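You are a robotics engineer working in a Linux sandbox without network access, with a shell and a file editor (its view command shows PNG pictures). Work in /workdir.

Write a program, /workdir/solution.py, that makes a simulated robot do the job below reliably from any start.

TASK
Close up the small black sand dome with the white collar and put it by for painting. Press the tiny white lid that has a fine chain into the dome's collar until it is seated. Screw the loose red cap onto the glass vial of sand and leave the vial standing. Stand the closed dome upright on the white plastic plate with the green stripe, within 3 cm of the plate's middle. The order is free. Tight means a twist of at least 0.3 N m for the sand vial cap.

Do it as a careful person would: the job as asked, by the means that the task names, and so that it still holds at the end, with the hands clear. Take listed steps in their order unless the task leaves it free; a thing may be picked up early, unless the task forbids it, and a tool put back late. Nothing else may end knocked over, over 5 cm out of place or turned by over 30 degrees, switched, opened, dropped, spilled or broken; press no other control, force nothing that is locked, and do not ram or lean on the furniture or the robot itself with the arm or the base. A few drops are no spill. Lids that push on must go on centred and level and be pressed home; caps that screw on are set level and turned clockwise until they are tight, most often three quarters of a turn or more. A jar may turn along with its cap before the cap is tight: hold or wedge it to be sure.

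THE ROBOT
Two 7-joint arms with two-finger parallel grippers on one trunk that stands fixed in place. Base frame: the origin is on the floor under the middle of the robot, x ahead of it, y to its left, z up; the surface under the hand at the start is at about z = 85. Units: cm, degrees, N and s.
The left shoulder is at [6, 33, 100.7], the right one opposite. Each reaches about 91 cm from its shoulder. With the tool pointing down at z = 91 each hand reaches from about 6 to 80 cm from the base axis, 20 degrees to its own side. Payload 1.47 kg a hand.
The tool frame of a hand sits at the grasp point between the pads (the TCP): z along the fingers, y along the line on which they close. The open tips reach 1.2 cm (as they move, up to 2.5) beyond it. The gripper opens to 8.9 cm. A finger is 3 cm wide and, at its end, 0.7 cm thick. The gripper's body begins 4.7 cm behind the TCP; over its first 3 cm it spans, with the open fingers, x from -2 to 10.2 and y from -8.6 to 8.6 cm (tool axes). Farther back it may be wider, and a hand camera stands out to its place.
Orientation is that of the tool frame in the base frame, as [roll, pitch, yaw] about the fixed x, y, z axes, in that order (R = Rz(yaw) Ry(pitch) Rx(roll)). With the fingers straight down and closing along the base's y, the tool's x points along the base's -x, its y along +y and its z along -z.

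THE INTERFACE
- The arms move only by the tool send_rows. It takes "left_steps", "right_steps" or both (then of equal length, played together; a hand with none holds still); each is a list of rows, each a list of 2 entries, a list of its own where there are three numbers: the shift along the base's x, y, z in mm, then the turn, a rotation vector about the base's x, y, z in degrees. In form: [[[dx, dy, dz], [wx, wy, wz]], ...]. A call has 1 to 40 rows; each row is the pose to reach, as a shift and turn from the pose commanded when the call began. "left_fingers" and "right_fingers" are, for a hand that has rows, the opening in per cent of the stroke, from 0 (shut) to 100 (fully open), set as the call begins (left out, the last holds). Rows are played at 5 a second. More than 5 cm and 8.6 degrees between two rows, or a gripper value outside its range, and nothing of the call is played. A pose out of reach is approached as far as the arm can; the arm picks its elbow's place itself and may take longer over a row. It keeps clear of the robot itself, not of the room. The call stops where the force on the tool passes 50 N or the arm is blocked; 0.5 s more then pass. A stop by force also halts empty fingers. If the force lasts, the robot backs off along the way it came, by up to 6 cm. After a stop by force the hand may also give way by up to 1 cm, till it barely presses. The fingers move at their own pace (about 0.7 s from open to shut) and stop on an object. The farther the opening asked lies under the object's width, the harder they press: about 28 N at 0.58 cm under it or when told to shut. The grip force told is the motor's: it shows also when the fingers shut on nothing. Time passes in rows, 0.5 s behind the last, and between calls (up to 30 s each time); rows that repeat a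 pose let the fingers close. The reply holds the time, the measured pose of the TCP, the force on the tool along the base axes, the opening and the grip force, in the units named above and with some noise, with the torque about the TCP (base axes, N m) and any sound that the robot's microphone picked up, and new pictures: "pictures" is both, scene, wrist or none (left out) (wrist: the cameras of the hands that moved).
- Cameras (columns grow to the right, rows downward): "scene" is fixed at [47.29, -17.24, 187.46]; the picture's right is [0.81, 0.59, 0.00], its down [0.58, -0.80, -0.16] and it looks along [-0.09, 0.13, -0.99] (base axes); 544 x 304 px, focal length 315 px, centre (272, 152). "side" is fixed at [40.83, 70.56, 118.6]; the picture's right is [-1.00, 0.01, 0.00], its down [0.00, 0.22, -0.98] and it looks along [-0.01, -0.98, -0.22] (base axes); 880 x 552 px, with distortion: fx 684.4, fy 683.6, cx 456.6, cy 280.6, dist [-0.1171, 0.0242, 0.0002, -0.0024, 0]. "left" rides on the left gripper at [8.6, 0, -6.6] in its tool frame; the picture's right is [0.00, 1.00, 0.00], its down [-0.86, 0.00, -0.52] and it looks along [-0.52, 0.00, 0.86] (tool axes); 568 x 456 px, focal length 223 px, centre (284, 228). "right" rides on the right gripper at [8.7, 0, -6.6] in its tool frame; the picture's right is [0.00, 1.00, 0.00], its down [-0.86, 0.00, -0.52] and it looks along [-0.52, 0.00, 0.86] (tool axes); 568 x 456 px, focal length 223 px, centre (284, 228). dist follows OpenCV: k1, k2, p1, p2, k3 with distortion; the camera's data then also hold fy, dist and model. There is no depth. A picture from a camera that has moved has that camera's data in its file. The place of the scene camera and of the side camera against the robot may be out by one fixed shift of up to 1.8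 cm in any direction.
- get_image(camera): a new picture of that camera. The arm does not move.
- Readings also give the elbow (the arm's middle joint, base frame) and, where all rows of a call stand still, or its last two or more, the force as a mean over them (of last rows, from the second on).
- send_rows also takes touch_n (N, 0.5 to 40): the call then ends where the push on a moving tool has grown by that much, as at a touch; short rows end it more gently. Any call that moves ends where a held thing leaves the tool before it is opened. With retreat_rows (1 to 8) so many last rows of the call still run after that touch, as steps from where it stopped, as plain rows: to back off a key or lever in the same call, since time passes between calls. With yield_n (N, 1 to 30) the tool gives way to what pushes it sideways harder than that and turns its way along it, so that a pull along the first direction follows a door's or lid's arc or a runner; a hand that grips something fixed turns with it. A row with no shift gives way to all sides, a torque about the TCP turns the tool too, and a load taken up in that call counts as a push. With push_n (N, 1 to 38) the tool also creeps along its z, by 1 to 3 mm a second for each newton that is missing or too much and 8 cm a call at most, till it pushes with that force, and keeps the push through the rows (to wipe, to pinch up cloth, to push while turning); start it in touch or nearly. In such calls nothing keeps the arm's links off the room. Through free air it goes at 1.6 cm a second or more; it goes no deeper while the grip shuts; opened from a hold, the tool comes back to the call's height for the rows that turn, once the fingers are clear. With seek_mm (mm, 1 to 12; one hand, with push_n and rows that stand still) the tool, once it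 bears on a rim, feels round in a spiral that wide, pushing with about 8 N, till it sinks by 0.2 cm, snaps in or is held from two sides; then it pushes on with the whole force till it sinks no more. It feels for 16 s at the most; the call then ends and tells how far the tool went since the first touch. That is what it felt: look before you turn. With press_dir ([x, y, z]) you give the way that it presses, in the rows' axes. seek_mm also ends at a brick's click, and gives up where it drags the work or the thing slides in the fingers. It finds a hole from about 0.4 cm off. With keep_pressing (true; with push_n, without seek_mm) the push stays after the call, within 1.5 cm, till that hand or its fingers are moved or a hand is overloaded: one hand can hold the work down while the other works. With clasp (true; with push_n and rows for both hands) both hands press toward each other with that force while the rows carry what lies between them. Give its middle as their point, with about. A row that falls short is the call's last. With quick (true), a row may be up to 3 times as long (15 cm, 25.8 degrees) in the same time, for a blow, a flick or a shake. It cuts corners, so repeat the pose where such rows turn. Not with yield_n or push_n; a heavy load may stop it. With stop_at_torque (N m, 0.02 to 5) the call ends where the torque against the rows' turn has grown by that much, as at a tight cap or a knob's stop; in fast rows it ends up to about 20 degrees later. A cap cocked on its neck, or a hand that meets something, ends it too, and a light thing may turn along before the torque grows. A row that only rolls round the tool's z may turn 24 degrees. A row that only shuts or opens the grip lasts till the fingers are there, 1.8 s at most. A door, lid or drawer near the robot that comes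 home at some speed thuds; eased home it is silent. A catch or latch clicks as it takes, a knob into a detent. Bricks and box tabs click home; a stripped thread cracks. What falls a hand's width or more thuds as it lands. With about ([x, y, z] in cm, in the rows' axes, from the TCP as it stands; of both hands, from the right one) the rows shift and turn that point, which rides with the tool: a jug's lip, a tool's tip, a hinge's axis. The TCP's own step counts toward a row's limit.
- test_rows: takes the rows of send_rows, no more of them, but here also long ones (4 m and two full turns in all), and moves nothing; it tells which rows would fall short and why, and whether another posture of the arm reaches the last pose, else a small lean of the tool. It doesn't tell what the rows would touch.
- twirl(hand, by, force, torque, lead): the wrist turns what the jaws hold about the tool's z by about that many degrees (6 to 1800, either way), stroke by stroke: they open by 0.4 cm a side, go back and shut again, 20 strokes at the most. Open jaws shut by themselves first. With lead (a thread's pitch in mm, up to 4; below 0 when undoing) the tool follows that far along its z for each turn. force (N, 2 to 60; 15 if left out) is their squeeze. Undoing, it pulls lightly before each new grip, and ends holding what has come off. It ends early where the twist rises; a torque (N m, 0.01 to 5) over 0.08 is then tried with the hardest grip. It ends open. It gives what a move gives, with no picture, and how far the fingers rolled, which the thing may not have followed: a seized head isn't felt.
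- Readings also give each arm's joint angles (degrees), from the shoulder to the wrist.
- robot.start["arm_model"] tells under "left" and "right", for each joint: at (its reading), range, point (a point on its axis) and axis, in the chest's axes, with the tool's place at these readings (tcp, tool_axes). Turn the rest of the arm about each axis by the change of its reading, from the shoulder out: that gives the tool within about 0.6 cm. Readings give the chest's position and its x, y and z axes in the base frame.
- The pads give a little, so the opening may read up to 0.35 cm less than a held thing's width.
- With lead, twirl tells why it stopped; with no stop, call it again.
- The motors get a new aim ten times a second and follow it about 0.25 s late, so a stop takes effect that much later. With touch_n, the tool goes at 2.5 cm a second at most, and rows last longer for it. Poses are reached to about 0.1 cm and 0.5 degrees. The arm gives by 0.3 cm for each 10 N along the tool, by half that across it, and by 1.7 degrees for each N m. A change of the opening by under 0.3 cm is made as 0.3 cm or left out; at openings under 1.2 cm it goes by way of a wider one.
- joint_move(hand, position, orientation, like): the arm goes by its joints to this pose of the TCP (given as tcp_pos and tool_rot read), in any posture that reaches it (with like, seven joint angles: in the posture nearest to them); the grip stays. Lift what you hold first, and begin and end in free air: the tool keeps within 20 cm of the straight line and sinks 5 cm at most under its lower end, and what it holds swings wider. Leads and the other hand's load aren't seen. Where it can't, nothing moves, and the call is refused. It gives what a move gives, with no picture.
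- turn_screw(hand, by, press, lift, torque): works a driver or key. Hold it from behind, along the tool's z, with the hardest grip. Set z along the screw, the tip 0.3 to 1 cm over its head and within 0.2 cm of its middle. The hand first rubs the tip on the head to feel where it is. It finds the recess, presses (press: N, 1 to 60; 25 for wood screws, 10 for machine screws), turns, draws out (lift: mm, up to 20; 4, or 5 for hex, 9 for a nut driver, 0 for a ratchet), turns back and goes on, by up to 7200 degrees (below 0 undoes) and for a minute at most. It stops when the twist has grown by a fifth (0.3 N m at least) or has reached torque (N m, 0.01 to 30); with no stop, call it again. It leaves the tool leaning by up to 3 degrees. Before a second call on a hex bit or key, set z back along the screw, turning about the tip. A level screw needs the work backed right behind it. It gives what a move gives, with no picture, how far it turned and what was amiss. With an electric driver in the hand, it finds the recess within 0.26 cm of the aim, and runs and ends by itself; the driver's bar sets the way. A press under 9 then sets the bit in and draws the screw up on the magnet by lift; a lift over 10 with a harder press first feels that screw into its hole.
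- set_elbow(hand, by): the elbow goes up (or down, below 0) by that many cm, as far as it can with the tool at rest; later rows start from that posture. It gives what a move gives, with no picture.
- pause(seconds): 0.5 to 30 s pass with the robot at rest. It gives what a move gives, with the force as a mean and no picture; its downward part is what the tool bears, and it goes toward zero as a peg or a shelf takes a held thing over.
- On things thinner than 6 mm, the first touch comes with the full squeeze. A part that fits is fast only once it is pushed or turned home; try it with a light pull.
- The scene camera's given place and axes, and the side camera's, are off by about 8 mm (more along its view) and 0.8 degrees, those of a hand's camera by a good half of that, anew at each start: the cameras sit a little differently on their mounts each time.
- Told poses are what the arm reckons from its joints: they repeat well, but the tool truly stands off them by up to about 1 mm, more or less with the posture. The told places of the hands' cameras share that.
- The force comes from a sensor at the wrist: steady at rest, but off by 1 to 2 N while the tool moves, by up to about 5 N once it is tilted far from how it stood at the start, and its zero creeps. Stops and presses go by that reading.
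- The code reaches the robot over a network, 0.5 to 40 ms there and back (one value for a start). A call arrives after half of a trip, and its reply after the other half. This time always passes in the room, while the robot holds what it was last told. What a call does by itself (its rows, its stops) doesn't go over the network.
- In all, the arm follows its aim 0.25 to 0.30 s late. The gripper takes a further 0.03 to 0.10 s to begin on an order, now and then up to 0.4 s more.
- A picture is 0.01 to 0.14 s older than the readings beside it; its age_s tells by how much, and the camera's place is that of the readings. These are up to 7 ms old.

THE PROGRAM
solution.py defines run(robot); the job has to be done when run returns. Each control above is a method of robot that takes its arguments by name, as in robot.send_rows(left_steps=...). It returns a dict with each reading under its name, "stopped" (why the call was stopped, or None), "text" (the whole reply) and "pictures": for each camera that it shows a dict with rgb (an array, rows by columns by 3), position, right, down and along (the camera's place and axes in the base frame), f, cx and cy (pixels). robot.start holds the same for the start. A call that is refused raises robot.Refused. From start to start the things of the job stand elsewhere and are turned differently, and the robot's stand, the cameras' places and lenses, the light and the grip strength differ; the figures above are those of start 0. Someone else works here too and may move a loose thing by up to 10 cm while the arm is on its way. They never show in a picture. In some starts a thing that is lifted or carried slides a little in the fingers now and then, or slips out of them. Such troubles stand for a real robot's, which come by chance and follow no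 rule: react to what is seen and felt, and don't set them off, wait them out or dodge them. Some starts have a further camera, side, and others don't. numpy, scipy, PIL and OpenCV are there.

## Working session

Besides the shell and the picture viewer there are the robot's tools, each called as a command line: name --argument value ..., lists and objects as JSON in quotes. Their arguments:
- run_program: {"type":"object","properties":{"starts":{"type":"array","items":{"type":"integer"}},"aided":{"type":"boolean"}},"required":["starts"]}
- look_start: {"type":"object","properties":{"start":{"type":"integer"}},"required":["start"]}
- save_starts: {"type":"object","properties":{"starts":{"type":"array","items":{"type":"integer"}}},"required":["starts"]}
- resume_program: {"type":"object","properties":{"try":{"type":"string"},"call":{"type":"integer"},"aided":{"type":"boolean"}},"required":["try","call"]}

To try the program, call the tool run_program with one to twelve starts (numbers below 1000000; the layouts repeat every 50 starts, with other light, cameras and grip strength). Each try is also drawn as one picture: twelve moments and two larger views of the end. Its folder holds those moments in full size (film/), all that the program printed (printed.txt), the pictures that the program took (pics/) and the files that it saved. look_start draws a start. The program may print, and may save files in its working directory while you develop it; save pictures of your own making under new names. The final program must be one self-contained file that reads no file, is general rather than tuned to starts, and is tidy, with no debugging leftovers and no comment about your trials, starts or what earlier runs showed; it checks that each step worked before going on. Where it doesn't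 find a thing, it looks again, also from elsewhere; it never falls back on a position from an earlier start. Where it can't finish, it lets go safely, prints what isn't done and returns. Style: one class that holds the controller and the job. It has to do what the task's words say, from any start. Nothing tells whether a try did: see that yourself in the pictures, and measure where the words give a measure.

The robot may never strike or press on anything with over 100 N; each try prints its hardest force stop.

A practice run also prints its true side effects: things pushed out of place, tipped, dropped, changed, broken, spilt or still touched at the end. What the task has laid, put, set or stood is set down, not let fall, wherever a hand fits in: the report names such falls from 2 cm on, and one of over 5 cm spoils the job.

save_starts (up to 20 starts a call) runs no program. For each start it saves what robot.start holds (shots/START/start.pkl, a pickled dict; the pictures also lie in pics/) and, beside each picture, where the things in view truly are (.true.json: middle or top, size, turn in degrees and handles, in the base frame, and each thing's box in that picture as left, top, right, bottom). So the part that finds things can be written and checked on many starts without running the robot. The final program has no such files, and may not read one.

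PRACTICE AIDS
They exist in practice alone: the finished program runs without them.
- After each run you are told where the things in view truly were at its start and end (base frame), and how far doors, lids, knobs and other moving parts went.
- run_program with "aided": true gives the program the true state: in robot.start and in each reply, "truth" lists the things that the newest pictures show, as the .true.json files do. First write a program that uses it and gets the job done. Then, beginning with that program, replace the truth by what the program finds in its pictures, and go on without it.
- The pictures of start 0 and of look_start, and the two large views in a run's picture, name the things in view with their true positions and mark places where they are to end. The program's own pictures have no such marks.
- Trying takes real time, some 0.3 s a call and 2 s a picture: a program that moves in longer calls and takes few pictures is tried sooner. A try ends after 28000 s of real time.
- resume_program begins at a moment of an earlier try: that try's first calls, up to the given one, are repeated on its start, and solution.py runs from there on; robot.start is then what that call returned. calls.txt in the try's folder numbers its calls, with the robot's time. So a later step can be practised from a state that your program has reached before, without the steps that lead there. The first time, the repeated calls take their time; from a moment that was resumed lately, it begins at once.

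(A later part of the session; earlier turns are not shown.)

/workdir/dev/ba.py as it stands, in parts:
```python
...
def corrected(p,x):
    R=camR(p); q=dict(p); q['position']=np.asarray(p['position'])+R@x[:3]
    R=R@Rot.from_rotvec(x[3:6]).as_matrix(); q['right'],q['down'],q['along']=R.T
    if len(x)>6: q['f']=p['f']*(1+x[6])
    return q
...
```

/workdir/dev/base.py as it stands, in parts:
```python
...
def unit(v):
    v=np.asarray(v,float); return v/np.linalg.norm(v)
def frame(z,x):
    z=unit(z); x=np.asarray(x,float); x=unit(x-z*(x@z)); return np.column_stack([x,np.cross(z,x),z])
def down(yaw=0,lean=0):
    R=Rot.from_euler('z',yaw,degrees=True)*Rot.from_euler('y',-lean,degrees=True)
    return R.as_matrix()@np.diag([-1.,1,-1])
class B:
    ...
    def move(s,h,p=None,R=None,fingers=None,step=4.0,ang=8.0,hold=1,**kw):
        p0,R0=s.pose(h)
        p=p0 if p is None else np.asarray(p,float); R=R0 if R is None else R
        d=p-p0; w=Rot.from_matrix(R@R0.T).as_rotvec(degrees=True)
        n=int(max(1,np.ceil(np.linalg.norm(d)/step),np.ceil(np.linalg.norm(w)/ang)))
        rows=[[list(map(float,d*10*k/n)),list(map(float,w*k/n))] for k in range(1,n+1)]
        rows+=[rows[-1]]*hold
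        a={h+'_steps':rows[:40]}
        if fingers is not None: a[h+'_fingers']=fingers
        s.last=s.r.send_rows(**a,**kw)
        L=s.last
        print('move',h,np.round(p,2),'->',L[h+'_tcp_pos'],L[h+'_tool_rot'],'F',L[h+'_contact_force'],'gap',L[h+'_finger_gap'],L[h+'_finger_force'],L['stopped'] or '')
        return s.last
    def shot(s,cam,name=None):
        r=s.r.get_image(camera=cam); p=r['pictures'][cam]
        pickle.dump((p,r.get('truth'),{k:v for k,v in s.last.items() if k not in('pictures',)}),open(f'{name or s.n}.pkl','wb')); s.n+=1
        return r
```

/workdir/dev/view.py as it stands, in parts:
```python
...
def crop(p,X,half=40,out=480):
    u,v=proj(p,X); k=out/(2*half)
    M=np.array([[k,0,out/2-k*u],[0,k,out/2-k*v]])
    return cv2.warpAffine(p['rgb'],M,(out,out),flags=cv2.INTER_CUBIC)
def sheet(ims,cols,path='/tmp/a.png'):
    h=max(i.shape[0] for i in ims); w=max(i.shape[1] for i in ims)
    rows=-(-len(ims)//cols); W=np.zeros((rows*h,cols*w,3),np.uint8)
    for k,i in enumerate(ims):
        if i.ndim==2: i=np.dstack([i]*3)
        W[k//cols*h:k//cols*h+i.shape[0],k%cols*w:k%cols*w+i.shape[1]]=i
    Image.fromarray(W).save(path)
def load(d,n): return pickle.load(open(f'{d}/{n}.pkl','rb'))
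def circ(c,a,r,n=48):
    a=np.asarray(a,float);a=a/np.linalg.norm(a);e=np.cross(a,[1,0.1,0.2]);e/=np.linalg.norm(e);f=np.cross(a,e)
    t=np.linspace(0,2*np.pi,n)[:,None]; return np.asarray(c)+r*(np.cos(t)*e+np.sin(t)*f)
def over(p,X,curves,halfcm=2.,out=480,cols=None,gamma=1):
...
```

View /tmp/a.png

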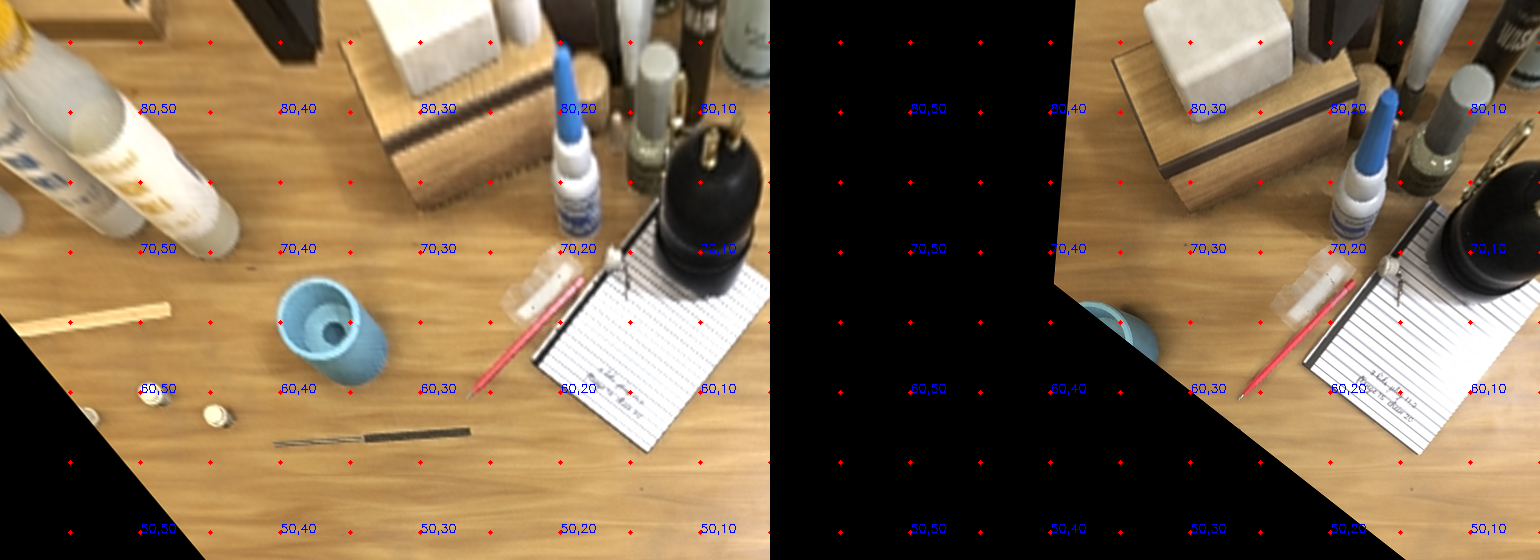

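```bash
cd /workdir; cat >> dev/base.py <<'E'
def tipz(gap): return 1.2+np.sqrt(5.5**2-((gap-1.8)/2)**2)-4.2
def eul(R): return [float(v) for v in Rot.from_matrix(R).as_euler('xyz',degrees=True)]
def rz(a): return Rot.from_euler('z',a,degrees=True).as_matrix()
def rx(a): return Rot.from_euler('x',a,degrees=True).as_matrix()
def ry(a): return Rot.from_euler('y',a,degrees=True).as_matrix()
def pc(g): return float(g/8.89*100)
E
cat > dev/e3.py <<'E'
def run(robot):
    b=B(robot)
    F=np.array([68.6,16.5,86.1])
    R=rz(11)@ry(-3)@rx(-60)@down(90)
    L=np.array([-1.5+.35,0,tipz(1.4)-.25]); T=F-R@L
    b.move('left',[55,20,108],down(90),fingers=pc(1.9))
    b.move('left',T+[-6,0,14],R); print(b.last['left_joint angles'],b.last['left_elbow']); b.shot('left')
    b.move('left',T+[-1,0,6],R); b.shot('left'); print(b.last['left_joint angles'],b.last['left_elbow'])
    b.move('left',T+[0,0,1.5],R,step=1,touch_n=3); b.shot('left')
    b.move('left',T,R,step=.3,touch_n=3); b.shot('left'); b.shot('side')
    print(b.last['text'])
    b.move('left',None,None,fingers=0,hold=5); b.shot('left')
    b.move('left',T+[0,0,2],R,step=.5); b.shot('left')
    b.move('left',T+[-6,0,8],R,step=2); b.shot('left')
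    a=np.array([.05,.97,.22]); a=R.T@unit(a)
    w=np.cross(R@a,[0,0,1]); R2=Rot.from_rotvec(unit(w)*np.arccos((R@a)[2])).as_matrix()@R
    P=np.array([50,8,97.])
    b.move('left',P-R2@L,R2,step=2,ang=5,hold=5); b.shot('left'); b.shot('side')
    print(b.last['left_joint angles'],b.last['left_elbow'])
E
cat dev/base.py dev/e3.py > solution.py
```

```text
(no output)
```

run_program --starts '[11]' --aided true

```text
start 11: the program ran to its end; ended at 20 s after 19 calls; force stops 0; side effects: none; picture: runs/005_start11/film.png
truly, at the start (base frame, cm): sand dome middle [39.6, -3.4, 87.2], turned 10.0 degrees; sand vial middle [47.6, -8.1, 88.3], turned -149.0 degrees; styrene plate middle [36.7, -29.1, 85.2], turned 84.0 degrees; brass wire offcut middle [56.0, -3.5, 85.2], turned -88.0 degrees; sand vial cap middle [51.0, -23.0, 85.5], turned -90.0 degrees; pin vice middle [56.7, -15.3, 85.4], turned 84.0 degrees; ruled memo pad middle [64.7, 13.5, 85.2], turned -128.0 degrees; steam dome middle [69.4, 10.6, 89.4], turned -124.0 degrees; red marking pen middle [63.7, 22.6, 85.3], turned 136.0 degrees; lid chain toggle middle [66.9, 15.4, 85.6], turned to -9.2 degrees (shut 0.0, open 110.0); needle file middle [56.7, 33.5, 85.1], turned -86.0 degrees; chained dome lid middle [68.6, 16.3, 86.0], turned 19.0 degrees; glue cap middle [72.2, 18.7, 92.0], turned -78.0 degrees; fine paint brush middle [59.9, -27.3, 85.3], turned 82.0 degrees; small parts bag middle [67.4, 21.4, 85.2]; glue bottle middle [72.2, 18.7, 89.1], turned -78.0 degrees
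truly, at the end (base frame, cm): sand dome middle [39.6, -3.4, 87.2], turned 10.0 degrees; sand vial middle [47.6, -8.1, 88.3], turned -149.0 degrees; styrene plate middle [36.7, -29.1, 85.2], turned 84.0 degrees; brass wire offcut middle [56.0, -3.5, 85.2], turned -88.0 degrees; ruled memo pad middle [64.7, 13.5, 85.2], turned -128.0 degrees; steam dome middle [69.4, 10.6, 89.4], turned -124.0 degrees; lid chain toggle middle [66.3, 14.8, 85.6], turned to -8.1 degrees (shut 0.0, open 110.0); chained dome lid middle [68.5, 14.9, 86.1], turned 72.0 degrees; red marking pen middle [63.7, 22.6, 85.3], turned 136.0 degrees; glue cap middle [72.2, 18.7, 92.0], turned -78.0 degrees; pin vice middle [56.7, -15.3, 85.4], turned 84.0 degrees; small parts bag middle [67.4, 21.4, 85.2]; glue bottle middle [72.2, 18.7, 89.1], turned -78.0 degrees; cement brush cap middle [75.6, 13.7, 88.3], turned -94.0 degrees; cement bottle middle [75.6, 13.7, 86.9], turned -94.0 degrees; needle file middle [56.7, 33.5, 85.1], turned -86.0 degrees
truly, parts that move: lid chain toggle turns from 0 (shut) to 110 (open) degrees: -9.2 at the start, -9.2 to -7.9 on the way, -8.1 at the end
move left [ 55.  20. 108.] -> [54.99, 20.06, 108.01] [180.0, -0.1, -89.9] F [0.0, -0.3, 0.1] gap 1.91 0.1 
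move left [ 62.23  17.82 102.22] -> [62.28, 17.73, 102.19] [-173.9, -59.7, -84.1] F [-0.2, -0.3, 0.1] gap 1.91 0.0 
[16.6, 14.0, -22.3, 107.4, 71.4, 71.6, -118.5] [17.89, 31.5, 127.89]
move left [67.23 17.82 94.22] -> [67.2, 17.83, 94.19] [-174.0, -60.1, -84.2] F [-0.1, -0.1, 0.2] gap 1.91 0.0 
[15.0, 30.0, -22.5, 98.1, 78.6, 73.3, -125.2] [24.71, 30.1, 123.6]
move left [68.23 17.82 89.72] -> [68.22, 17.88, 89.71] [-174.0, -60.0, -84.2] F [-0.3, 0.0, 0.3] gap 1.91 0.1 
move left [68.23 17.82 88.22] -> [68.25, 17.79, 88.29] [-174.2, -59.6, -84.0] F [-0.3, 0.1, 0.1] gap 1.91 0.2 
clock: 11.2
left_tcp_pos: [68.25, 17.79, 88.29]
left_tool_rot: [-174.2, -59.6, -84.0]
left_contact_force: [-0.3, 0.1, 0.1]
left_ft_torque: [0.0, -0.04, 0.04]
left_finger_gap: 1.91
left_finger_force: 0.2
left_joint angles: [13.3, 37.2, -20.3, 95.8, 81.5, 71.6, -129.8]
left_elbow: [27.5, 29.83, 121.0]
right_tcp_pos: [34.48, -18.49, 116.78]
right_tool_rot: [180.0, 0.1, -179.9]
right_contact_force: [-0.1, 0.0, 0.1]
right_ft_torque: [0.0, -0.01, 0.0]
right_finger_gap: 8.89
right_finger_force: 0.1
right_joint angles: [69.6, -32.1, -27.0, 108.7, -14.3, 100.1, -136.5]
right_elbow: [4.21, -44.7, 128.01]
left joints allow a turn about the tool's z of: [40.0, -300.0]
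chest position: [-0.0, -0.0, 100.7]
chest axes: [[1.0, 0.0, 0.0], [0.0, 1.0, 0.0], [0.0, 0.0, 1.0]]
move left [68.25 17.79 88.29] -> [68.25, 17.79, 88.29] [-174.2, -59.6, -84.0] F [-0.5, -0.3, 0.0] gap 0.0 19.6 stopped in row 3 (left hand): the held thing left the tool; the commanded pose is now the measured one
move left [68.23 17.82 90.22] -> [68.27, 17.81, 90.23] [-174.1, -59.6, -84.1] F [-0.3, -0.3, -0.1] gap 0.0 20.2 
move left [62.23 17.82 96.22] -> [62.2, 17.85, 96.19] [-174.0, -60.0, -84.2] F [-0.4, -0.6, 0.0] gap 0.0 20.2 
move left [49.47  6.25 98.74] -> [49.47, 6.25, 98.73] [-165.2, 17.0, -88.6] F [0.0, 0.4, -0.2] gap 0.0 20.2 
[47.2, 6.6, -6.6, 108.0, -23.6, 67.3, -40.7] [12.19, 27.2, 129.2]
```

```bash
cd /workdir/dev; python3 - <<'E'
from view import *; from ba import *; from geo import tipz
d='../runs/005_start11'; x=np.load('x11.npy')
def pads(L,h='left'):
    T=np.array(L[h+'_tcp_pos']);R=Rot.from_euler('xyz',L[h+'_tool_rot'],degrees=True).as_matrix();g=L[h+'_finger_gap'];t=tipz(g)
    return [np.array([[u,s*(g/2+k),t] for u in np.linspace(-1.5,1.5,16) for k in (0,.7)]+[[u,s*g/2,t-w] for u in(-1.5,1.5) for w in np.linspace(0,3,16)])@R.T+T for s in(-1,1)]
out=[]
for i in (2,3,5):
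    p,_,L=load(d,i); p=corrected(p,x)
    out.append(over(p,[68.6,16.3,86],pads(L),3,500,gamma=.7))
sheet(out,3)
E
```

```text
(no output)
```

View /tmp/a.png

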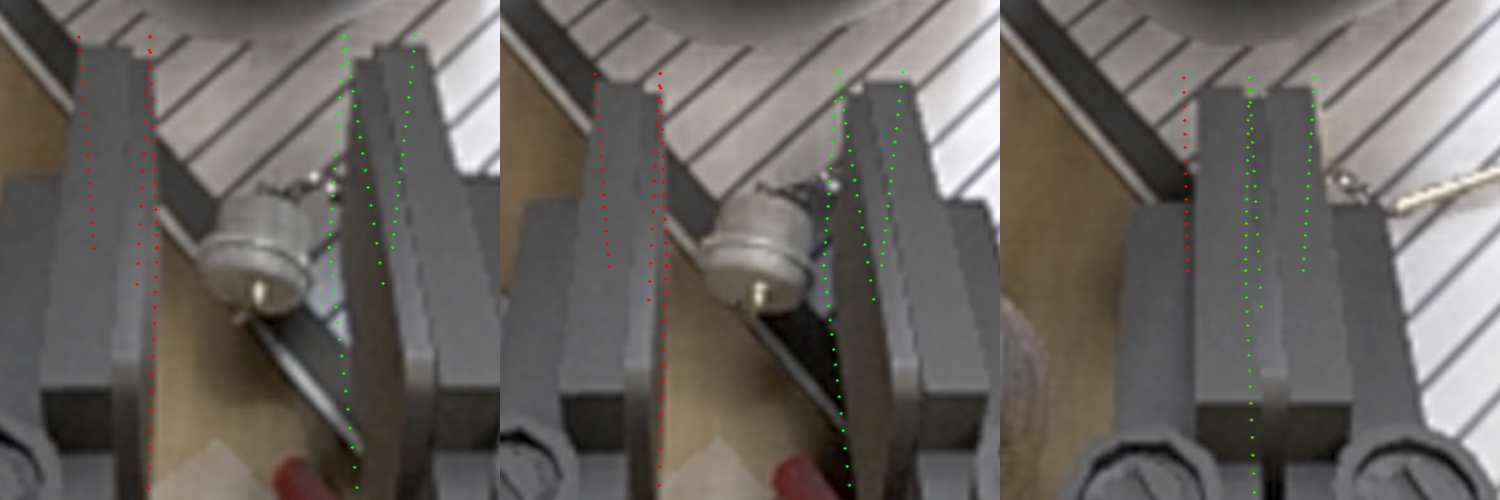

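```bash
cd /workdir; cat >> dev/view.py <<'E'
from scipy.spatial.transform import Rotation as Rot
def tipz(gap): return 1.2+np.sqrt(5.5**2-((gap-1.8)/2)**2)-4.2
def pose(L,h='left'): return np.array(L[h+'_tcp_pos']),Rot.from_euler('xyz',L[h+'_tool_rot'],degrees=True).as_matrix()
def pads(L,h='left'):
    T,R=pose(L,h);g=L[h+'_finger_gap'];t=tipz(g)-.15
    return [np.array([[u,s*(g/2),t] for u in np.linspace(-1.5,1.5,16)]+[[u,s*g/2,t-w] for u in(-1.5,1.5) for w in np.linspace(0,3,16)])@R.T+T for s in(-1,1)]
E
cat > dev/e3.py <<'E'
def run(robot):
    b=B(robot)
    F=np.array([68.6,16.5,86.1])
    R=rz(9)@ry(-2)@rx(-62)@down(90)
    L=np.array([-1.5+.35,0,tipz(1.4)-.55]); T=F-R@L
    b.move('left',[55,20,108],down(90),fingers=pc(1.9))
    b.move('left',T+[-6,0,14],R)
    b.move('left',T+[-1,0,6],R)
    b.move('left',T+[0,0,1.0],R,step=1,touch_n=3)
    b.move('left',T+[0,0,-.4],R,step=.1,touch_n=2); b.shot('left')
    b.move('left',b.pose('left')[0]+[0,0,.03],R)
    b.move('left',None,None,fingers=pc(1.25),hold=5); b.shot('left')
    b.move('left',T+[0,0,2],R,step=.5); b.shot('left')
    b.move('left',T+[-6,0,8],R,step=2); b.shot('left')
    a=np.array([.05,.97,.22]); a=R.T@unit(a)
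    w=np.cross(R@a,[0,0,1]); R2=Rot.from_rotvec(unit(w)*np.arccos((R@a)[2])).as_matrix()@R
    P=np.array([50,8,97.])
    b.move('left',P-R2@L,R2,step=2,ang=5,hold=5); b.shot('left'); b.shot('side')
    print(b.last['left_joint angles'],b.last['left_elbow'])
E
cat dev/base.py dev/e3.py > solution.py
```

```text
(no output)
```

run_program --starts '[11]' --aided true

```text
start 11: the program ran to its end; ended at 24 s after 16 calls; force stops 0; side effects: sand dome/cap is still touched; picture: runs/006_start11/film.png
truly, at the start (base frame, cm): sand dome middle [39.6, -3.4, 87.2], turned 10.0 degrees; sand vial middle [47.6, -8.1, 88.3], turned -149.0 degrees; styrene plate middle [36.7, -29.1, 85.2], turned 84.0 degrees; brass wire offcut middle [56.0, -3.5, 85.2], turned -88.0 degrees; sand vial cap middle [51.0, -23.0, 85.5], turned -90.0 degrees; pin vice middle [56.7, -15.3, 85.4], turned 84.0 degrees; ruled memo pad middle [64.7, 13.5, 85.2], turned -128.0 degrees; steam dome middle [69.4, 10.6, 89.4], turned -124.0 degrees; red marking pen middle [63.7, 22.6, 85.3], turned 136.0 degrees; lid chain toggle middle [66.9, 15.4, 85.6], turned to -9.2 degrees (shut 0.0, open 110.0); needle file middle [56.7, 33.5, 85.1], turned -86.0 degrees; chained dome lid middle [68.6, 16.3, 86.0], turned 19.0 degrees; glue cap middle [72.2, 18.7, 92.0], turned -78.0 degrees; fine paint brush middle [59.9, -27.3, 85.3], turned 82.0 degrees; small parts bag middle [67.4, 21.4, 85.2]; glue bottle middle [72.2, 18.7, 89.1], turned -78.0 degrees
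truly, at the end (base frame, cm): sand dome middle [39.6, -3.4, 87.2], turned 10.0 degrees; sand vial middle [47.6, -8.1, 88.3], turned -149.0 degrees; styrene plate middle [36.7, -29.1, 85.2], turned 84.0 degrees; chained dome lid middle [50.1, 7.9, 96.9], turned 54.0 degrees; lid chain toggle middle [50.2, 8.0, 93.9], turned to 25.3 degrees (shut 0.0, open 110.0); brass wire offcut middle [56.0, -3.5, 85.2], turned -88.0 degrees; ruled memo pad middle [64.7, 13.5, 85.2], turned -128.0 degrees; steam dome middle [69.4, 10.6, 89.4], turned -124.0 degrees; red marking pen middle [63.7, 22.6, 85.3], turned 136.0 degrees; glue cap middle [72.2, 18.7, 92.0], turned -78.0 degrees; small parts bag middle [67.4, 21.4, 85.2]; pin vice middle [56.7, -15.3, 85.4], turned 84.0 degrees; glue bottle middle [72.2, 18.7, 89.1], turned -78.0 degrees; cement brush cap middle [75.6, 13.7, 88.3], turned -94.0 degrees; cement bottle middle [75.6, 13.7, 86.9], turned -94.0 degrees; needle file middle [56.7, 33.5, 85.1], turned -86.0 degrees
truly, parts that move: lid chain toggle turns from 0 (shut) to 110 (open) degrees: -9.2 at the start, -10.5 to 37.8 on the way, 25.3 at the end
move left [ 55.  20. 108.] -> [55.0, 20.09, 108.0] [180.0, 0.0, -90.0] F [0.3, -0.2, 0.2] gap 1.91 0.1 
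move left [ 62.35  17.65 102.03] -> [62.36, 17.56, 102.04] [-175.7, -61.8, -85.0] F [-0.1, -0.3, 0.1] gap 1.91 0.0 
move left [67.35 17.65 94.03] -> [67.35, 17.67, 93.98] [-175.6, -62.2, -84.6] F [0.0, -0.2, 0.2] gap 1.91 0.2 
move left [68.35 17.65 89.03] -> [68.34, 17.6, 89.12] [-175.9, -61.7, -84.9] F [-0.8, -0.4, 0.1] gap 1.91 0.1 
move left [68.35 17.65 87.63] -> [68.32, 17.68, 87.9] [-175.7, -62.2, -84.5] F [-0.7, -0.6, 0.9] gap 1.94 0.1 stopped in row 15 (left hand): the force on the tool changed by as much as was asked; the commanded pose now lies on the row's line, as far along as the tool got
move left [68.32 17.68 87.93] -> [68.33, 17.69, 87.91] [-176.0, -61.7, -84.8] F [-0.4, -0.1, 0.6] gap 1.91 0.1 
move left [68.33 17.69 87.91] -> [68.32, 17.69, 87.9] [-176.0, -61.7, -84.8] F [-0.5, -0.4, 0.3] gap 1.4 18.3 
move left [68.35 17.65 90.03] -> [68.38, 17.63, 90.05] [-175.8, -62.0, -84.6] F [-0.2, -0.4, -0.2] gap 1.4 28.1 
move left [62.35 17.65 96.03] -> [62.31, 17.62, 96.03] [-175.8, -62.0, -84.6] F [-0.2, -0.2, -0.2] gap 1.4 27.5 
move left [49.61  6.39 98.54] -> [49.67, 6.45, 98.63] [-167.4, 14.9, -89.0] F [0.1, -0.1, 0.3] gap 1.4 28.4 
[47.1, 6.7, -8.2, 107.6, -20.2, 66.8, -43.6] [12.41, 27.19, 129.2]
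```

```bash
cd /workdir/dev; python3 - <<'E'
from view import *; from ba import *
d='../runs/006_start11'; x=np.load('x11.npy')
out=[]
for i in (1,3,4):
    p,tr,L=load(d,i); p=corrected(p,x); T,R=pose(L)
    print([t for t in tr if 'chain' in t['name']])
    out.append(over(p,T+R@[-1.15,0,3],pads(L),3,500,gamma=.7))
p,tr,L=load(d,5); out.append(crop(p,[50,8,95.5],50,500))
sheet(out,4)
E
```

```text
[{'name': 'chained dome lid', 'centre': [68.6, 16.3, 86.1], 'size': [1.4, 1.4, 1.7], 'yaw': 21.0, 'tilt': 75, 'foot_top_z': [84.9, 87.2]}, {'name': 'lid chain toggle', 'centre': [67.0, 15.4, 85.6], 'moves': 'turns', 'axis': [0.18, 0.97, 0.17], 'pivot': [66.9, 15.3, 85.6], 'now': -10.5, 'shut_open': [0.0, 110.0]}]
[{'name': 'chained dome lid', 'centre': [62.6, 16.2, 94.2], 'size': [1.4, 1.4, 1.7], 'yaw': 21.0, 'tilt': 76, 'foot_top_z': [93.0, 95.4]}, {'name': 'lid chain toggle', 'centre': [63.2, 15.4, 91.8], 'moves': 'turns', 'axis': [-0.81, 0.39, -0.44], 'pivot': [63.2, 15.4, 91.9], 'now': 33.9, 'shut_open': [0.0, 110.0]}]
[{'name': 'chained dome lid', 'centre': [50.1, 7.9, 96.9], 'size': [1.4, 1.4, 1.7], 'yaw': 54.0, 'tilt': 4, 'foot_top_z': [96.0, 97.8]}, {'name': 'lid chain toggle', 'centre': [50.2, 8.0, 93.9], 'moves': 'turns', 'axis': [-0.64, 0.74, -0.19], 'pivot': [50.3, 8.0, 94.0], 'now': 25.3, 'shut_open': [0.0, 110.0]}]
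```

View /tmp/a.png

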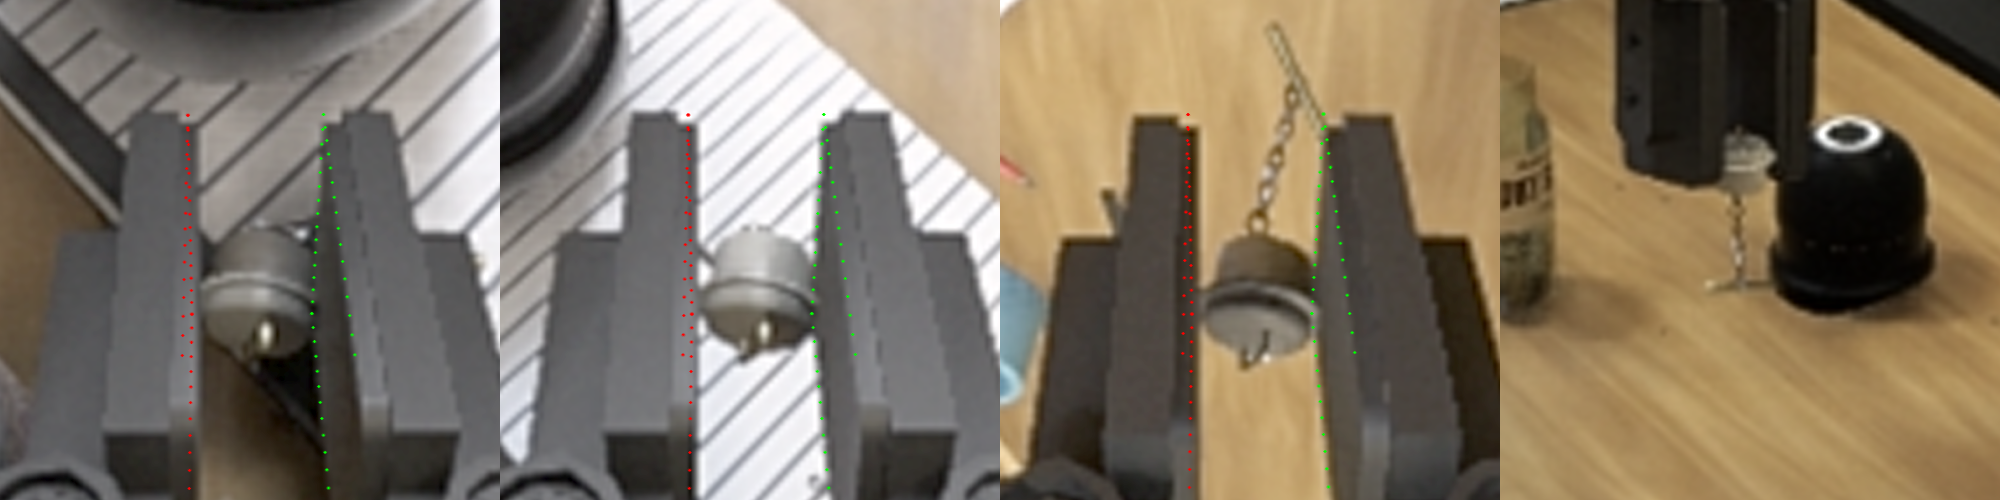

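```bash
cd /workdir; cat >> dev/base.py <<'E'
def aim(cam,target,roll):
    along=unit(np.subtract(target,cam)); d=unit(np.asarray(roll,float)-along*(along@roll))
    C=np.column_stack([np.cross(d,along),d,along]); Ct=np.array([[0,1,0],[-.856,0,-.517],[-.517,0,.856]]).T
    R=C@Ct.T; R=frame(R[:,2],R[:,0]); return np.asarray(cam)-R@[8.6,0,-6.6],R
def tr(r,*names):
    for t in r.get('truth') or []:
        if any(n in t['name'] for n in names): print('    ',t['name'],t['centre'],*[t[k] for k in ('yaw','tilt','axis','pivot','now') if k in t])
E
cat > dev/e4.py <<'E'
def run(robot):
    b=B(robot)
    for t in (1,2,4):
        b.last=robot.pause(seconds=t); tr(b.shot('left'),'chain')
    T,R=aim([50,-3,97],[56,8,95],[1,0,0.])
    T,R=aim([41,2,97.5],[52,3,95],[0,-1,0.])
    print(T,eul(R))
    b.move('right',[45,-15,105],R); print(b.last['right_joint angles'],b.last['right_elbow'])
    b.move('right',T,R,step=2,touch_n=3); tr(b.shot('right'),'chain'); print(b.last['right_joint angles'],b.last['right_elbow'])
    b.shot('side')
E
cat dev/base.py dev/e4.py > solution.py; tail -4 runs/006_start11/calls.txt
```

```text
13 19.6 s get_image
14 24.3 s send_rows
15 24.3 s get_image
16 24.3 s get_image
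```

resume_program --try "runs/006_start11" --call 14 --aided true

```text
start 11: the program ran to its end; ended at 41 s after 10 calls; force stops 0; side effects: sand dome/cap is still touched; picture: runs/007_start11/film.png
truly, at the start (base frame, cm): sand dome middle [39.6, -3.4, 87.2], turned 10.0 degrees; sand vial middle [47.6, -8.1, 88.3], turned -149.0 degrees; styrene plate middle [36.7, -29.1, 85.2], turned 84.0 degrees; brass wire offcut middle [56.0, -3.5, 85.2], turned -88.0 degrees; sand vial cap middle [51.0, -23.0, 85.5], turned -90.0 degrees; pin vice middle [56.7, -15.3, 85.4], turned 84.0 degrees; ruled memo pad middle [64.7, 13.5, 85.2], turned -128.0 degrees; steam dome middle [69.4, 10.6, 89.4], turned -124.0 degrees; red marking pen middle [63.7, 22.6, 85.3], turned 136.0 degrees; lid chain toggle middle [66.9, 15.4, 85.6], turned to -9.2 degrees (shut 0.0, open 110.0); needle file middle [56.7, 33.5, 85.1], turned -86.0 degrees; chained dome lid middle [68.6, 16.3, 86.0], turned 19.0 degrees; glue cap middle [72.2, 18.7, 92.0], turned -78.0 degrees; fine paint brush middle [59.9, -27.3, 85.3], turned 82.0 degrees; small parts bag middle [67.4, 21.4, 85.2]; glue bottle middle [72.2, 18.7, 89.1], turned -78.0 degrees
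truly, at the end (base frame, cm): sand dome middle [39.6, -3.4, 87.2], turned 10.0 degrees; sand vial middle [47.6, -8.1, 88.3], turned -149.0 degrees; styrene plate middle [36.7, -29.1, 85.2], turned 84.0 degrees; chained dome lid middle [50.1, 8.1, 96.7], turned 54.0 degrees; lid chain toggle middle [50.1, 8.0, 93.7], turned to 9.5 degrees (shut 0.0, open 110.0); brass wire offcut middle [56.0, -3.5, 85.2], turned -88.0 degrees; pin vice middle [56.7, -15.3, 85.4], turned 84.0 degrees; sand vial cap middle [51.0, -23.0, 85.5], turned -90.0 degrees; ruled memo pad middle [64.7, 13.5, 85.2], turned -128.0 degrees; steam dome middle [69.4, 10.6, 89.4], turned -124.0 degrees; red marking pen middle [63.7, 22.6, 85.3], turned 136.0 degrees; engine black jar lid middle [70.0, -18.0, 88.8], turned -90.0 degrees; glue cap middle [72.2, 18.7, 92.0], turned -78.0 degrees; small parts bag middle [67.4, 21.4, 85.2]; engine black paint jar middle [70.0, -18.0, 87.0], turned -90.0 degrees; fine paint brush middle [59.9, -27.3, 85.3], turned 82.0 degrees
truly, parts that move: lid chain toggle turns from 0 (shut) to 110 (open) degrees: -9.2 at the start, -10.5 to 37.8 on the way, 9.5 at the end
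     chained dome lid [50.1, 8.0, 96.9] 54.0 4
     lid chain toggle [50.4, 8.1, 93.8] [-0.63, 0.76, -0.18] [50.4, 8.1, 94.0] 23.1
     chained dome lid [50.1, 7.9, 96.9] 54.0 4
     lid chain toggle [50.3, 8.1, 93.8] [-0.63, 0.75, -0.17] [50.4, 8.1, 94.0] 19.8
     chained dome lid [50.1, 8.0, 96.9] 54.0 4
     lid chain toggle [50.3, 8.1, 93.8] [-0.64, 0.75, -0.15] [50.4, 8.1, 94.0] 15.1
[51.14623163 -1.04245365 95.19403827] [100.39298078888557, -7.52047588478203, 125.51181015568562]
move right [ 45. -15. 105.] -> [45.07, -14.99, 105.03] [100.3, -7.6, 125.5] F [-0.5, 0.2, 1.5] gap 8.89 0.0 
[76.0, -35.4, -60.1, 172.8, -11.1, -47.0, -107.4] [6.8, -48.51, 126.1]
move right [51.15 -1.04 95.19] -> [48.16, -7.78, 99.88] [100.3, -7.7, 125.5] F [-0.4, 0.1, 1.8] gap 8.89 0.0 stopped in row 6 (right hand): the force on the tool changed by as much as was asked (hand on the other arm); the commanded pose now lies on the row's line, as far along as the tool got
     chained dome lid [50.1, 8.1, 96.7] 54.0 4
     lid chain toggle [50.2, 8.0, 93.7] [-0.67, 0.74, -0.11] [50.2, 8.0, 93.9] 9.5
[135.2, -25.7, -105.3, 161.2, -3.7, -65.7, -106.6] [19.5, -39.2, 126.49]
```

```bash
cd /workdir/dev; python3 - <<'E'
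from view import *; from ba import *
d='../runs/007_start11'; x=np.load('x11.npy')
out=[]
for i in (0,2):
    p,tr,L=load(d,i); p=corrected(p,x)
    out.append(over(p,[50.2,8,95.3],[],2.2,450,gamma=.8))
p,tr,L=load(d,3); out.append(over(p,[50.2,8,95.3],[],3,450,gamma=.8))
p,tr,L=load(d,4); out.append(crop(p,[50,8,95.5],45,450))
sheet(out,4)
E
```

```text
(no output)
```

View /tmp/a.png

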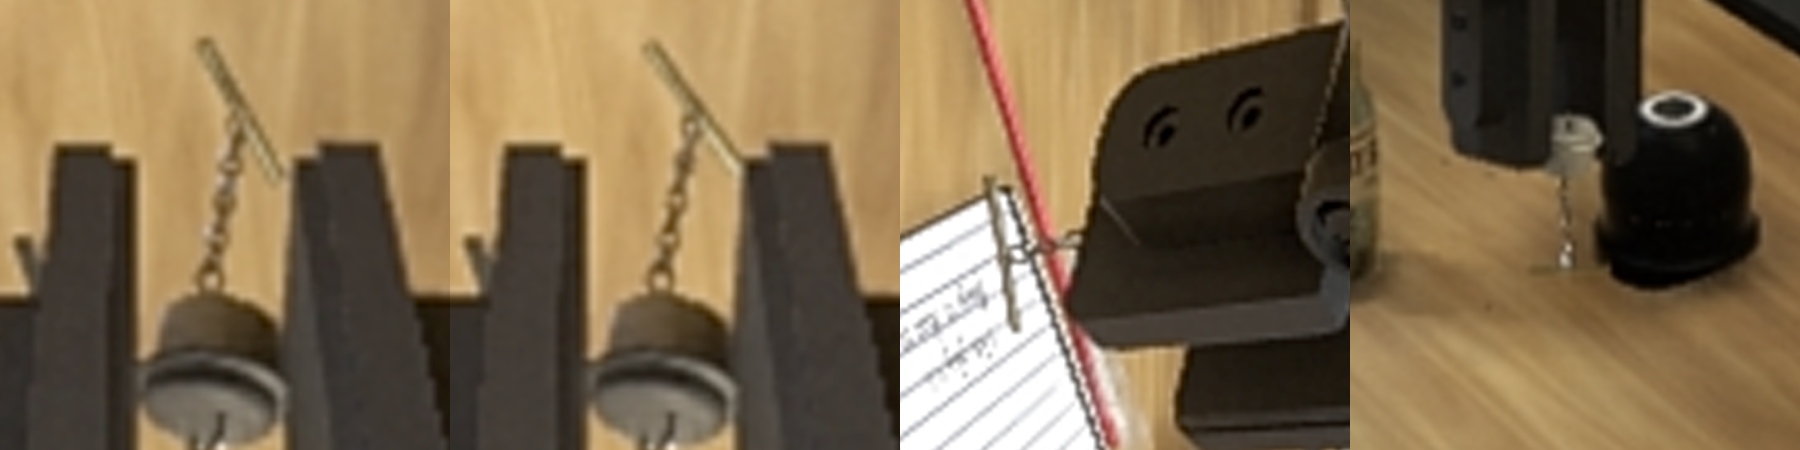

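```bash
cd /workdir; cat >> dev/base.py <<'E'
def get(r,n):
    for t in r.get('truth') or []:
        if n==t['name']: return t
E
cat > dev/e5.py <<'E'
def run(robot):
    b=B(robot)
    H=np.array([39.6,-3.4,89.4])
    p,R=b.pose('left')
    p=p+[H[0]-50.3,H[1]-8.05,0]
    b.move('left',p,R,step=1.5); 
    b.last=robot.pause(seconds=5)
    b.move('left',p-[0,0,3.6],R,step=1,hold=5); r=b.shot('left'); tr(r,'chain')
    t=get(r,'lid chain toggle'); c=np.array(t['centre']); u=unit(np.cross(t['axis'],[0,0,1])); print(u)
    p=b.pose('left')[0]+np.r_[(H+u*.5-c)[:2],0]
    for dz in (0,.5,.9,1.3,1.7,2.1,2.5):
        b.move('left',p-[0,0,dz],R,step=.1,hold=5); tr(b.shot('left'),'chain')
E
cat dev/base.py dev/e5.py > solution.py
```

```text
(no output)
```

resume_program --try "runs/006_start11" --call 14 --aided true

```text
start 11: the program ran to its end; ended at 41 s after 18 calls; force stops 0; side effects: sand dome/cap is still touched; picture: runs/008_start11/film.png
truly, at the start (base frame, cm): sand dome middle [39.6, -3.4, 87.2], turned 10.0 degrees; sand vial middle [47.6, -8.1, 88.3], turned -149.0 degrees; styrene plate middle [36.7, -29.1, 85.2], turned 84.0 degrees; brass wire offcut middle [56.0, -3.5, 85.2], turned -88.0 degrees; sand vial cap middle [51.0, -23.0, 85.5], turned -90.0 degrees; pin vice middle [56.7, -15.3, 85.4], turned 84.0 degrees; ruled memo pad middle [64.7, 13.5, 85.2], turned -128.0 degrees; steam dome middle [69.4, 10.6, 89.4], turned -124.0 degrees; red marking pen middle [63.7, 22.6, 85.3], turned 136.0 degrees; lid chain toggle middle [66.9, 15.4, 85.6], turned to -9.2 degrees (shut 0.0, open 110.0); needle file middle [56.7, 33.5, 85.1], turned -86.0 degrees; chained dome lid middle [68.6, 16.3, 86.0], turned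 19.0 degrees; glue cap middle [72.2, 18.7, 92.0], turned -78.0 degrees; fine paint brush middle [59.9, -27.3, 85.3], turned 82.0 degrees; small parts bag middle [67.4, 21.4, 85.2]; glue bottle middle [72.2, 18.7, 89.1], turned -78.0 degrees
truly, at the end (base frame, cm): sand dome middle [39.6, -3.4, 87.2], turned 10.0 degrees; sand vial middle [47.6, -8.1, 88.3], turned -149.0 degrees; styrene plate middle [36.7, -29.1, 85.2], turned 84.0 degrees; chained dome lid middle [43.8, 1.2, 96.8], turned 54.0 degrees; lid chain toggle middle [44.0, 1.3, 93.8], turned to 9.4 degrees (shut 0.0, open 110.0); brass wire offcut middle [56.0, -3.5, 85.2], turned -88.0 degrees; pin vice middle [56.7, -15.3, 85.4], turned 84.0 degrees; sand vial cap middle [51.0, -23.0, 85.5], turned -90.0 degrees; ruled memo pad middle [64.7, 13.5, 85.2], turned -128.0 degrees; steam dome middle [69.4, 10.6, 89.4], turned -124.0 degrees; engine black jar lid middle [70.0, -18.0, 88.8], turned -90.0 degrees; red marking pen middle [63.7, 22.6, 85.3], turned 136.0 degrees; engine black paint jar middle [70.0, -18.0, 87.0], turned -90.0 degrees; small parts bag middle [67.4, 21.4, 85.2]; glue cap middle [72.2, 18.7, 92.0], turned -78.0 degrees; fine paint brush middle [59.9, -27.3, 85.3], turned 82.0 degrees
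truly, parts that move: lid chain toggle turns from 0 (shut) to 110 (open) degrees: -9.2 at the start, -9.2 to 15.4 on the way, 9.4 at the end
move left [38.98 -4.98 98.63] -> [43.31, -0.34, 98.54] [-167.4, 15.0, -89.1] F [0.0, 0.4, 0.2] gap 1.4 27.5 
move left [38.98 -4.98 95.03] -> [43.33, -0.32, 98.55] [-167.4, 15.0, -89.0] F [0.2, 0.5, 0.2] gap 1.4 28.1 
     chained dome lid [43.8, 1.2, 96.8] 54.0 4
     lid chain toggle [44.0, 1.3, 93.8] [-0.64, 0.75, -0.15] [44.0, 1.3, 93.9] 15.4
[ 0.76068665  0.64911927 -0.        ]
move left [39.31 -4.7  98.55] -> [43.34, -0.32, 98.55] [-167.4, 15.0, -89.0] F [-0.1, 0.3, 0.4] gap 1.4 28.1 
     chained dome lid [43.8, 1.2, 96.8] 54.0 4
     lid chain toggle [44.0, 1.3, 93.8] [-0.64, 0.75, -0.14] [44.0, 1.3, 93.9] 14.2
move left [39.31 -4.7  98.05] -> [43.33, -0.32, 98.55] [-167.4, 15.0, -89.1] F [0.1, 0.5, 0.5] gap 1.4 28.0 
     chained dome lid [43.8, 1.2, 96.8] 54.0 4
     lid chain toggle [44.0, 1.3, 93.8] [-0.64, 0.75, -0.13] [44.0, 1.3, 93.9] 13.2
move left [39.31 -4.7  97.65] -> [43.33, -0.32, 98.55] [-167.4, 15.0, -89.1] F [-0.1, 0.3, 0.3] gap 1.4 27.8 
     chained dome lid [43.8, 1.2, 96.8] 54.0 4
     lid chain toggle [44.0, 1.3, 93.8] [-0.64, 0.75, -0.13] [44.0, 1.3, 93.9] 12.3
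move left [39.31 -4.7  97.25] -> [43.33, -0.32, 98.55] [-167.4, 15.0, -89.0] F [-0.2, 0.3, 0.4] gap 1.4 27.5 
     chained dome lid [43.8, 1.2, 96.8] 54.0 4
     lid chain toggle [44.0, 1.3, 93.8] [-0.65, 0.75, -0.12] [44.0, 1.3, 93.9] 11.5
move left [39.31 -4.7  96.85] -> [43.33, -0.32, 98.55] [-167.4, 15.0, -89.1] F [0.1, 0.4, 0.3] gap 1.4 28.1 
     chained dome lid [43.8, 1.2, 96.8] 54.0 4
     lid chain toggle [44.0, 1.3, 93.8] [-0.65, 0.75, -0.12] [44.0, 1.3, 93.9] 10.7
move left [39.31 -4.7  96.45] -> [43.33, -0.32, 98.55] [-167.4, 15.0, -89.1] F [0.1, 0.2, 0.3] gap 1.4 27.6 
     chained dome lid [43.8, 1.2, 96.8] 54.0 4
     lid chain toggle [44.0, 1.3, 93.8] [-0.65, 0.75, -0.11] [44.0, 1.3, 93.9] 10.0
move left [39.31 -4.7  96.05] -> [43.33, -0.32, 98.55] [-167.4, 15.0, -89.0] F [0.0, 0.4, 0.2] gap 1.4 28.1 
     chained dome lid [43.8, 1.2, 96.8] 54.0 4
     lid chain toggle [44.0, 1.3, 93.8] [-0.65, 0.75, -0.11] [44.0, 1.3, 93.9] 9.4
```

```bash
cd /workdir; python3 - <<'E'
s=open('dev/base.py').read()
s=s.replace("""        print('move',h,np.round(p,2),'->',L[h+'_tcp_pos'],L[h+'_tool_rot'],'F',L[h+'_contact_force'],'gap',L[h+'_finger_gap'],L[h+'_finger_force'],L['stopped'] or '')""",
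"""        ex={k:v for k,v in L.items() if not k.startswith(('left_','right_','chest','left joints','right joints')) and k not in('text','pictures','truth','clock','stopped')}
        if s.verbose or ex or L['stopped']: print('move',h,np.round(p,2),'->',L[h+'_tcp_pos'],'F',L[h+'_contact_force'],'gap',L[h+'_finger_gap'],L['stopped'] or '',ex or '')""").replace("s.n=0","s.n=0; s.verbose=0")
open('dev/base.py','w').write(s)
s=open('dev/e5.py').read()
s=s.replace("    H=np","    b.move('right',[35,-40,115])\n    H=np")
open('dev/e5.py','w').write(s)
E
cat dev/base.py dev/e5.py > solution.py
```

```text
(no output)
```

resume_program --try "runs/006_start11" --call 14 --aided true

```text
start 11: the program ran to its end; ended at 55 s after 19 calls; force stops 0; side effects: sand dome/cap is still touched; picture: runs/009_start11/film.png
truly, at the start (base frame, cm): sand dome middle [39.6, -3.4, 87.2], turned 10.0 degrees; sand vial middle [47.6, -8.1, 88.3], turned -149.0 degrees; styrene plate middle [36.7, -29.1, 85.2], turned 84.0 degrees; brass wire offcut middle [56.0, -3.5, 85.2], turned -88.0 degrees; sand vial cap middle [51.0, -23.0, 85.5], turned -90.0 degrees; pin vice middle [56.7, -15.3, 85.4], turned 84.0 degrees; ruled memo pad middle [64.7, 13.5, 85.2], turned -128.0 degrees; steam dome middle [69.4, 10.6, 89.4], turned -124.0 degrees; red marking pen middle [63.7, 22.6, 85.3], turned 136.0 degrees; lid chain toggle middle [66.9, 15.4, 85.6], turned to -9.2 degrees (shut 0.0, open 110.0); needle file middle [56.7, 33.5, 85.1], turned -86.0 degrees; chained dome lid middle [68.6, 16.3, 86.0], turned 19.0 degrees; glue cap middle [72.2, 18.7, 92.0], turned -78.0 degrees; fine paint brush middle [59.9, -27.3, 85.3], turned 82.0 degrees; small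 parts bag middle [67.4, 21.4, 85.2]; glue bottle middle [72.2, 18.7, 89.1], turned -78.0 degrees
truly, at the end (base frame, cm): sand dome middle [39.6, -3.4, 87.2], turned 10.0 degrees; sand vial middle [47.6, -8.1, 88.3], turned -149.0 degrees; styrene plate middle [36.7, -29.1, 85.2], turned 84.0 degrees; chained dome lid middle [39.7, -3.2, 90.7], turned 54.0 degrees; lid chain toggle middle [39.7, -3.3, 89.6], turned to 69.8 degrees (shut 0.0, open 110.0); brass wire offcut middle [56.0, -3.5, 85.2], turned -88.0 degrees; pin vice middle [56.7, -15.3, 85.4], turned 84.0 degrees; sand vial cap middle [51.0, -23.0, 85.5], turned -90.0 degrees; ruled memo pad middle [64.7, 13.5, 85.2], turned -128.0 degrees; fine paint brush middle [59.9, -27.3, 85.3], turned 82.0 degrees; engine black jar lid middle [70.0, -18.0, 88.8], turned -90.0 degrees; steam dome middle [69.4, 10.6, 89.4], turned -124.0 degrees; engine black paint jar middle [70.0, -18.0, 87.0], turned -90.0 degrees; soft dusting brush middle [64.5, -29.0, 85.5], turned 96.0 degrees; red marking pen middle [63.7, 22.6, 85.3], turned 136.0 degrees; sanding block middle [61.0, -45.0, 86.5], turned -82.0 degrees
truly, parts that move: lid chain toggle turns from 0 (shut) to 110 (open) degrees: -9.2 at the start, -9.2 to 69.8 on the way, 69.8 at the end
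     chained dome lid [39.5, -3.6, 93.3] 54.0 4
     lid chain toggle [39.7, -3.4, 90.2] [-0.65, 0.75, -0.11] [39.7, -3.4, 90.4] 11.8
[ 0.75568908  0.65493054 -0.        ]
     chained dome lid [39.7, -3.3, 93.3] 54.0 4
     lid chain toggle [39.9, -3.1, 90.2] [-0.65, 0.75, -0.1] [40.0, -3.1, 90.4] 10.2
     chained dome lid [39.7, -3.3, 92.7] 54.0 4
     lid chain toggle [39.9, -3.1, 89.7] [-0.65, 0.75, -0.11] [40.0, -3.1, 89.8] 8.7
     chained dome lid [39.7, -3.2, 92.5] 54.0 4
     lid chain toggle [39.9, -3.1, 89.6] [-0.36, 0.33, -0.88] [39.9, -3.1, 89.7] 4.9
     chained dome lid [39.8, -3.2, 91.9] 54.0 4
     lid chain toggle [39.9, -3.1, 89.6] [0.22, -0.26, -0.94] [39.9, -3.1, 89.7] 6.3
     chained dome lid [39.7, -3.3, 91.6] 54.0 4
     lid chain toggle [39.9, -3.1, 89.6] [0.45, -0.07, -0.89] [39.8, -3.2, 89.7] 7.4
     chained dome lid [39.7, -3.2, 91.2] 54.0 4
     lid chain toggle [39.7, -3.3, 89.6] [0.89, 0.34, -0.31] [39.6, -3.3, 89.6] 59.9
     chained dome lid [39.7, -3.2, 90.7] 54.0 4
     lid chain toggle [39.7, -3.3, 89.6] [0.92, 0.38, 0.12] [39.6, -3.4, 89.5] 69.8
```

```bash
cd /workdir/dev; python3 - <<'E'
from view import *; from ba import *
d='../runs/009_start11'; x=np.load('x11.npy')
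out=[]
for i in range(8):
    p,tr,L=load(d,i); p=corrected(p,x)
    out.append(over(p,[39.6,-3.4,90],[circ([39.6,-3.4,89.4],[0,0,1],.575,12)],2,400,gamma=.7))
sheet(out,4)
E
```

```text
(no output)
```

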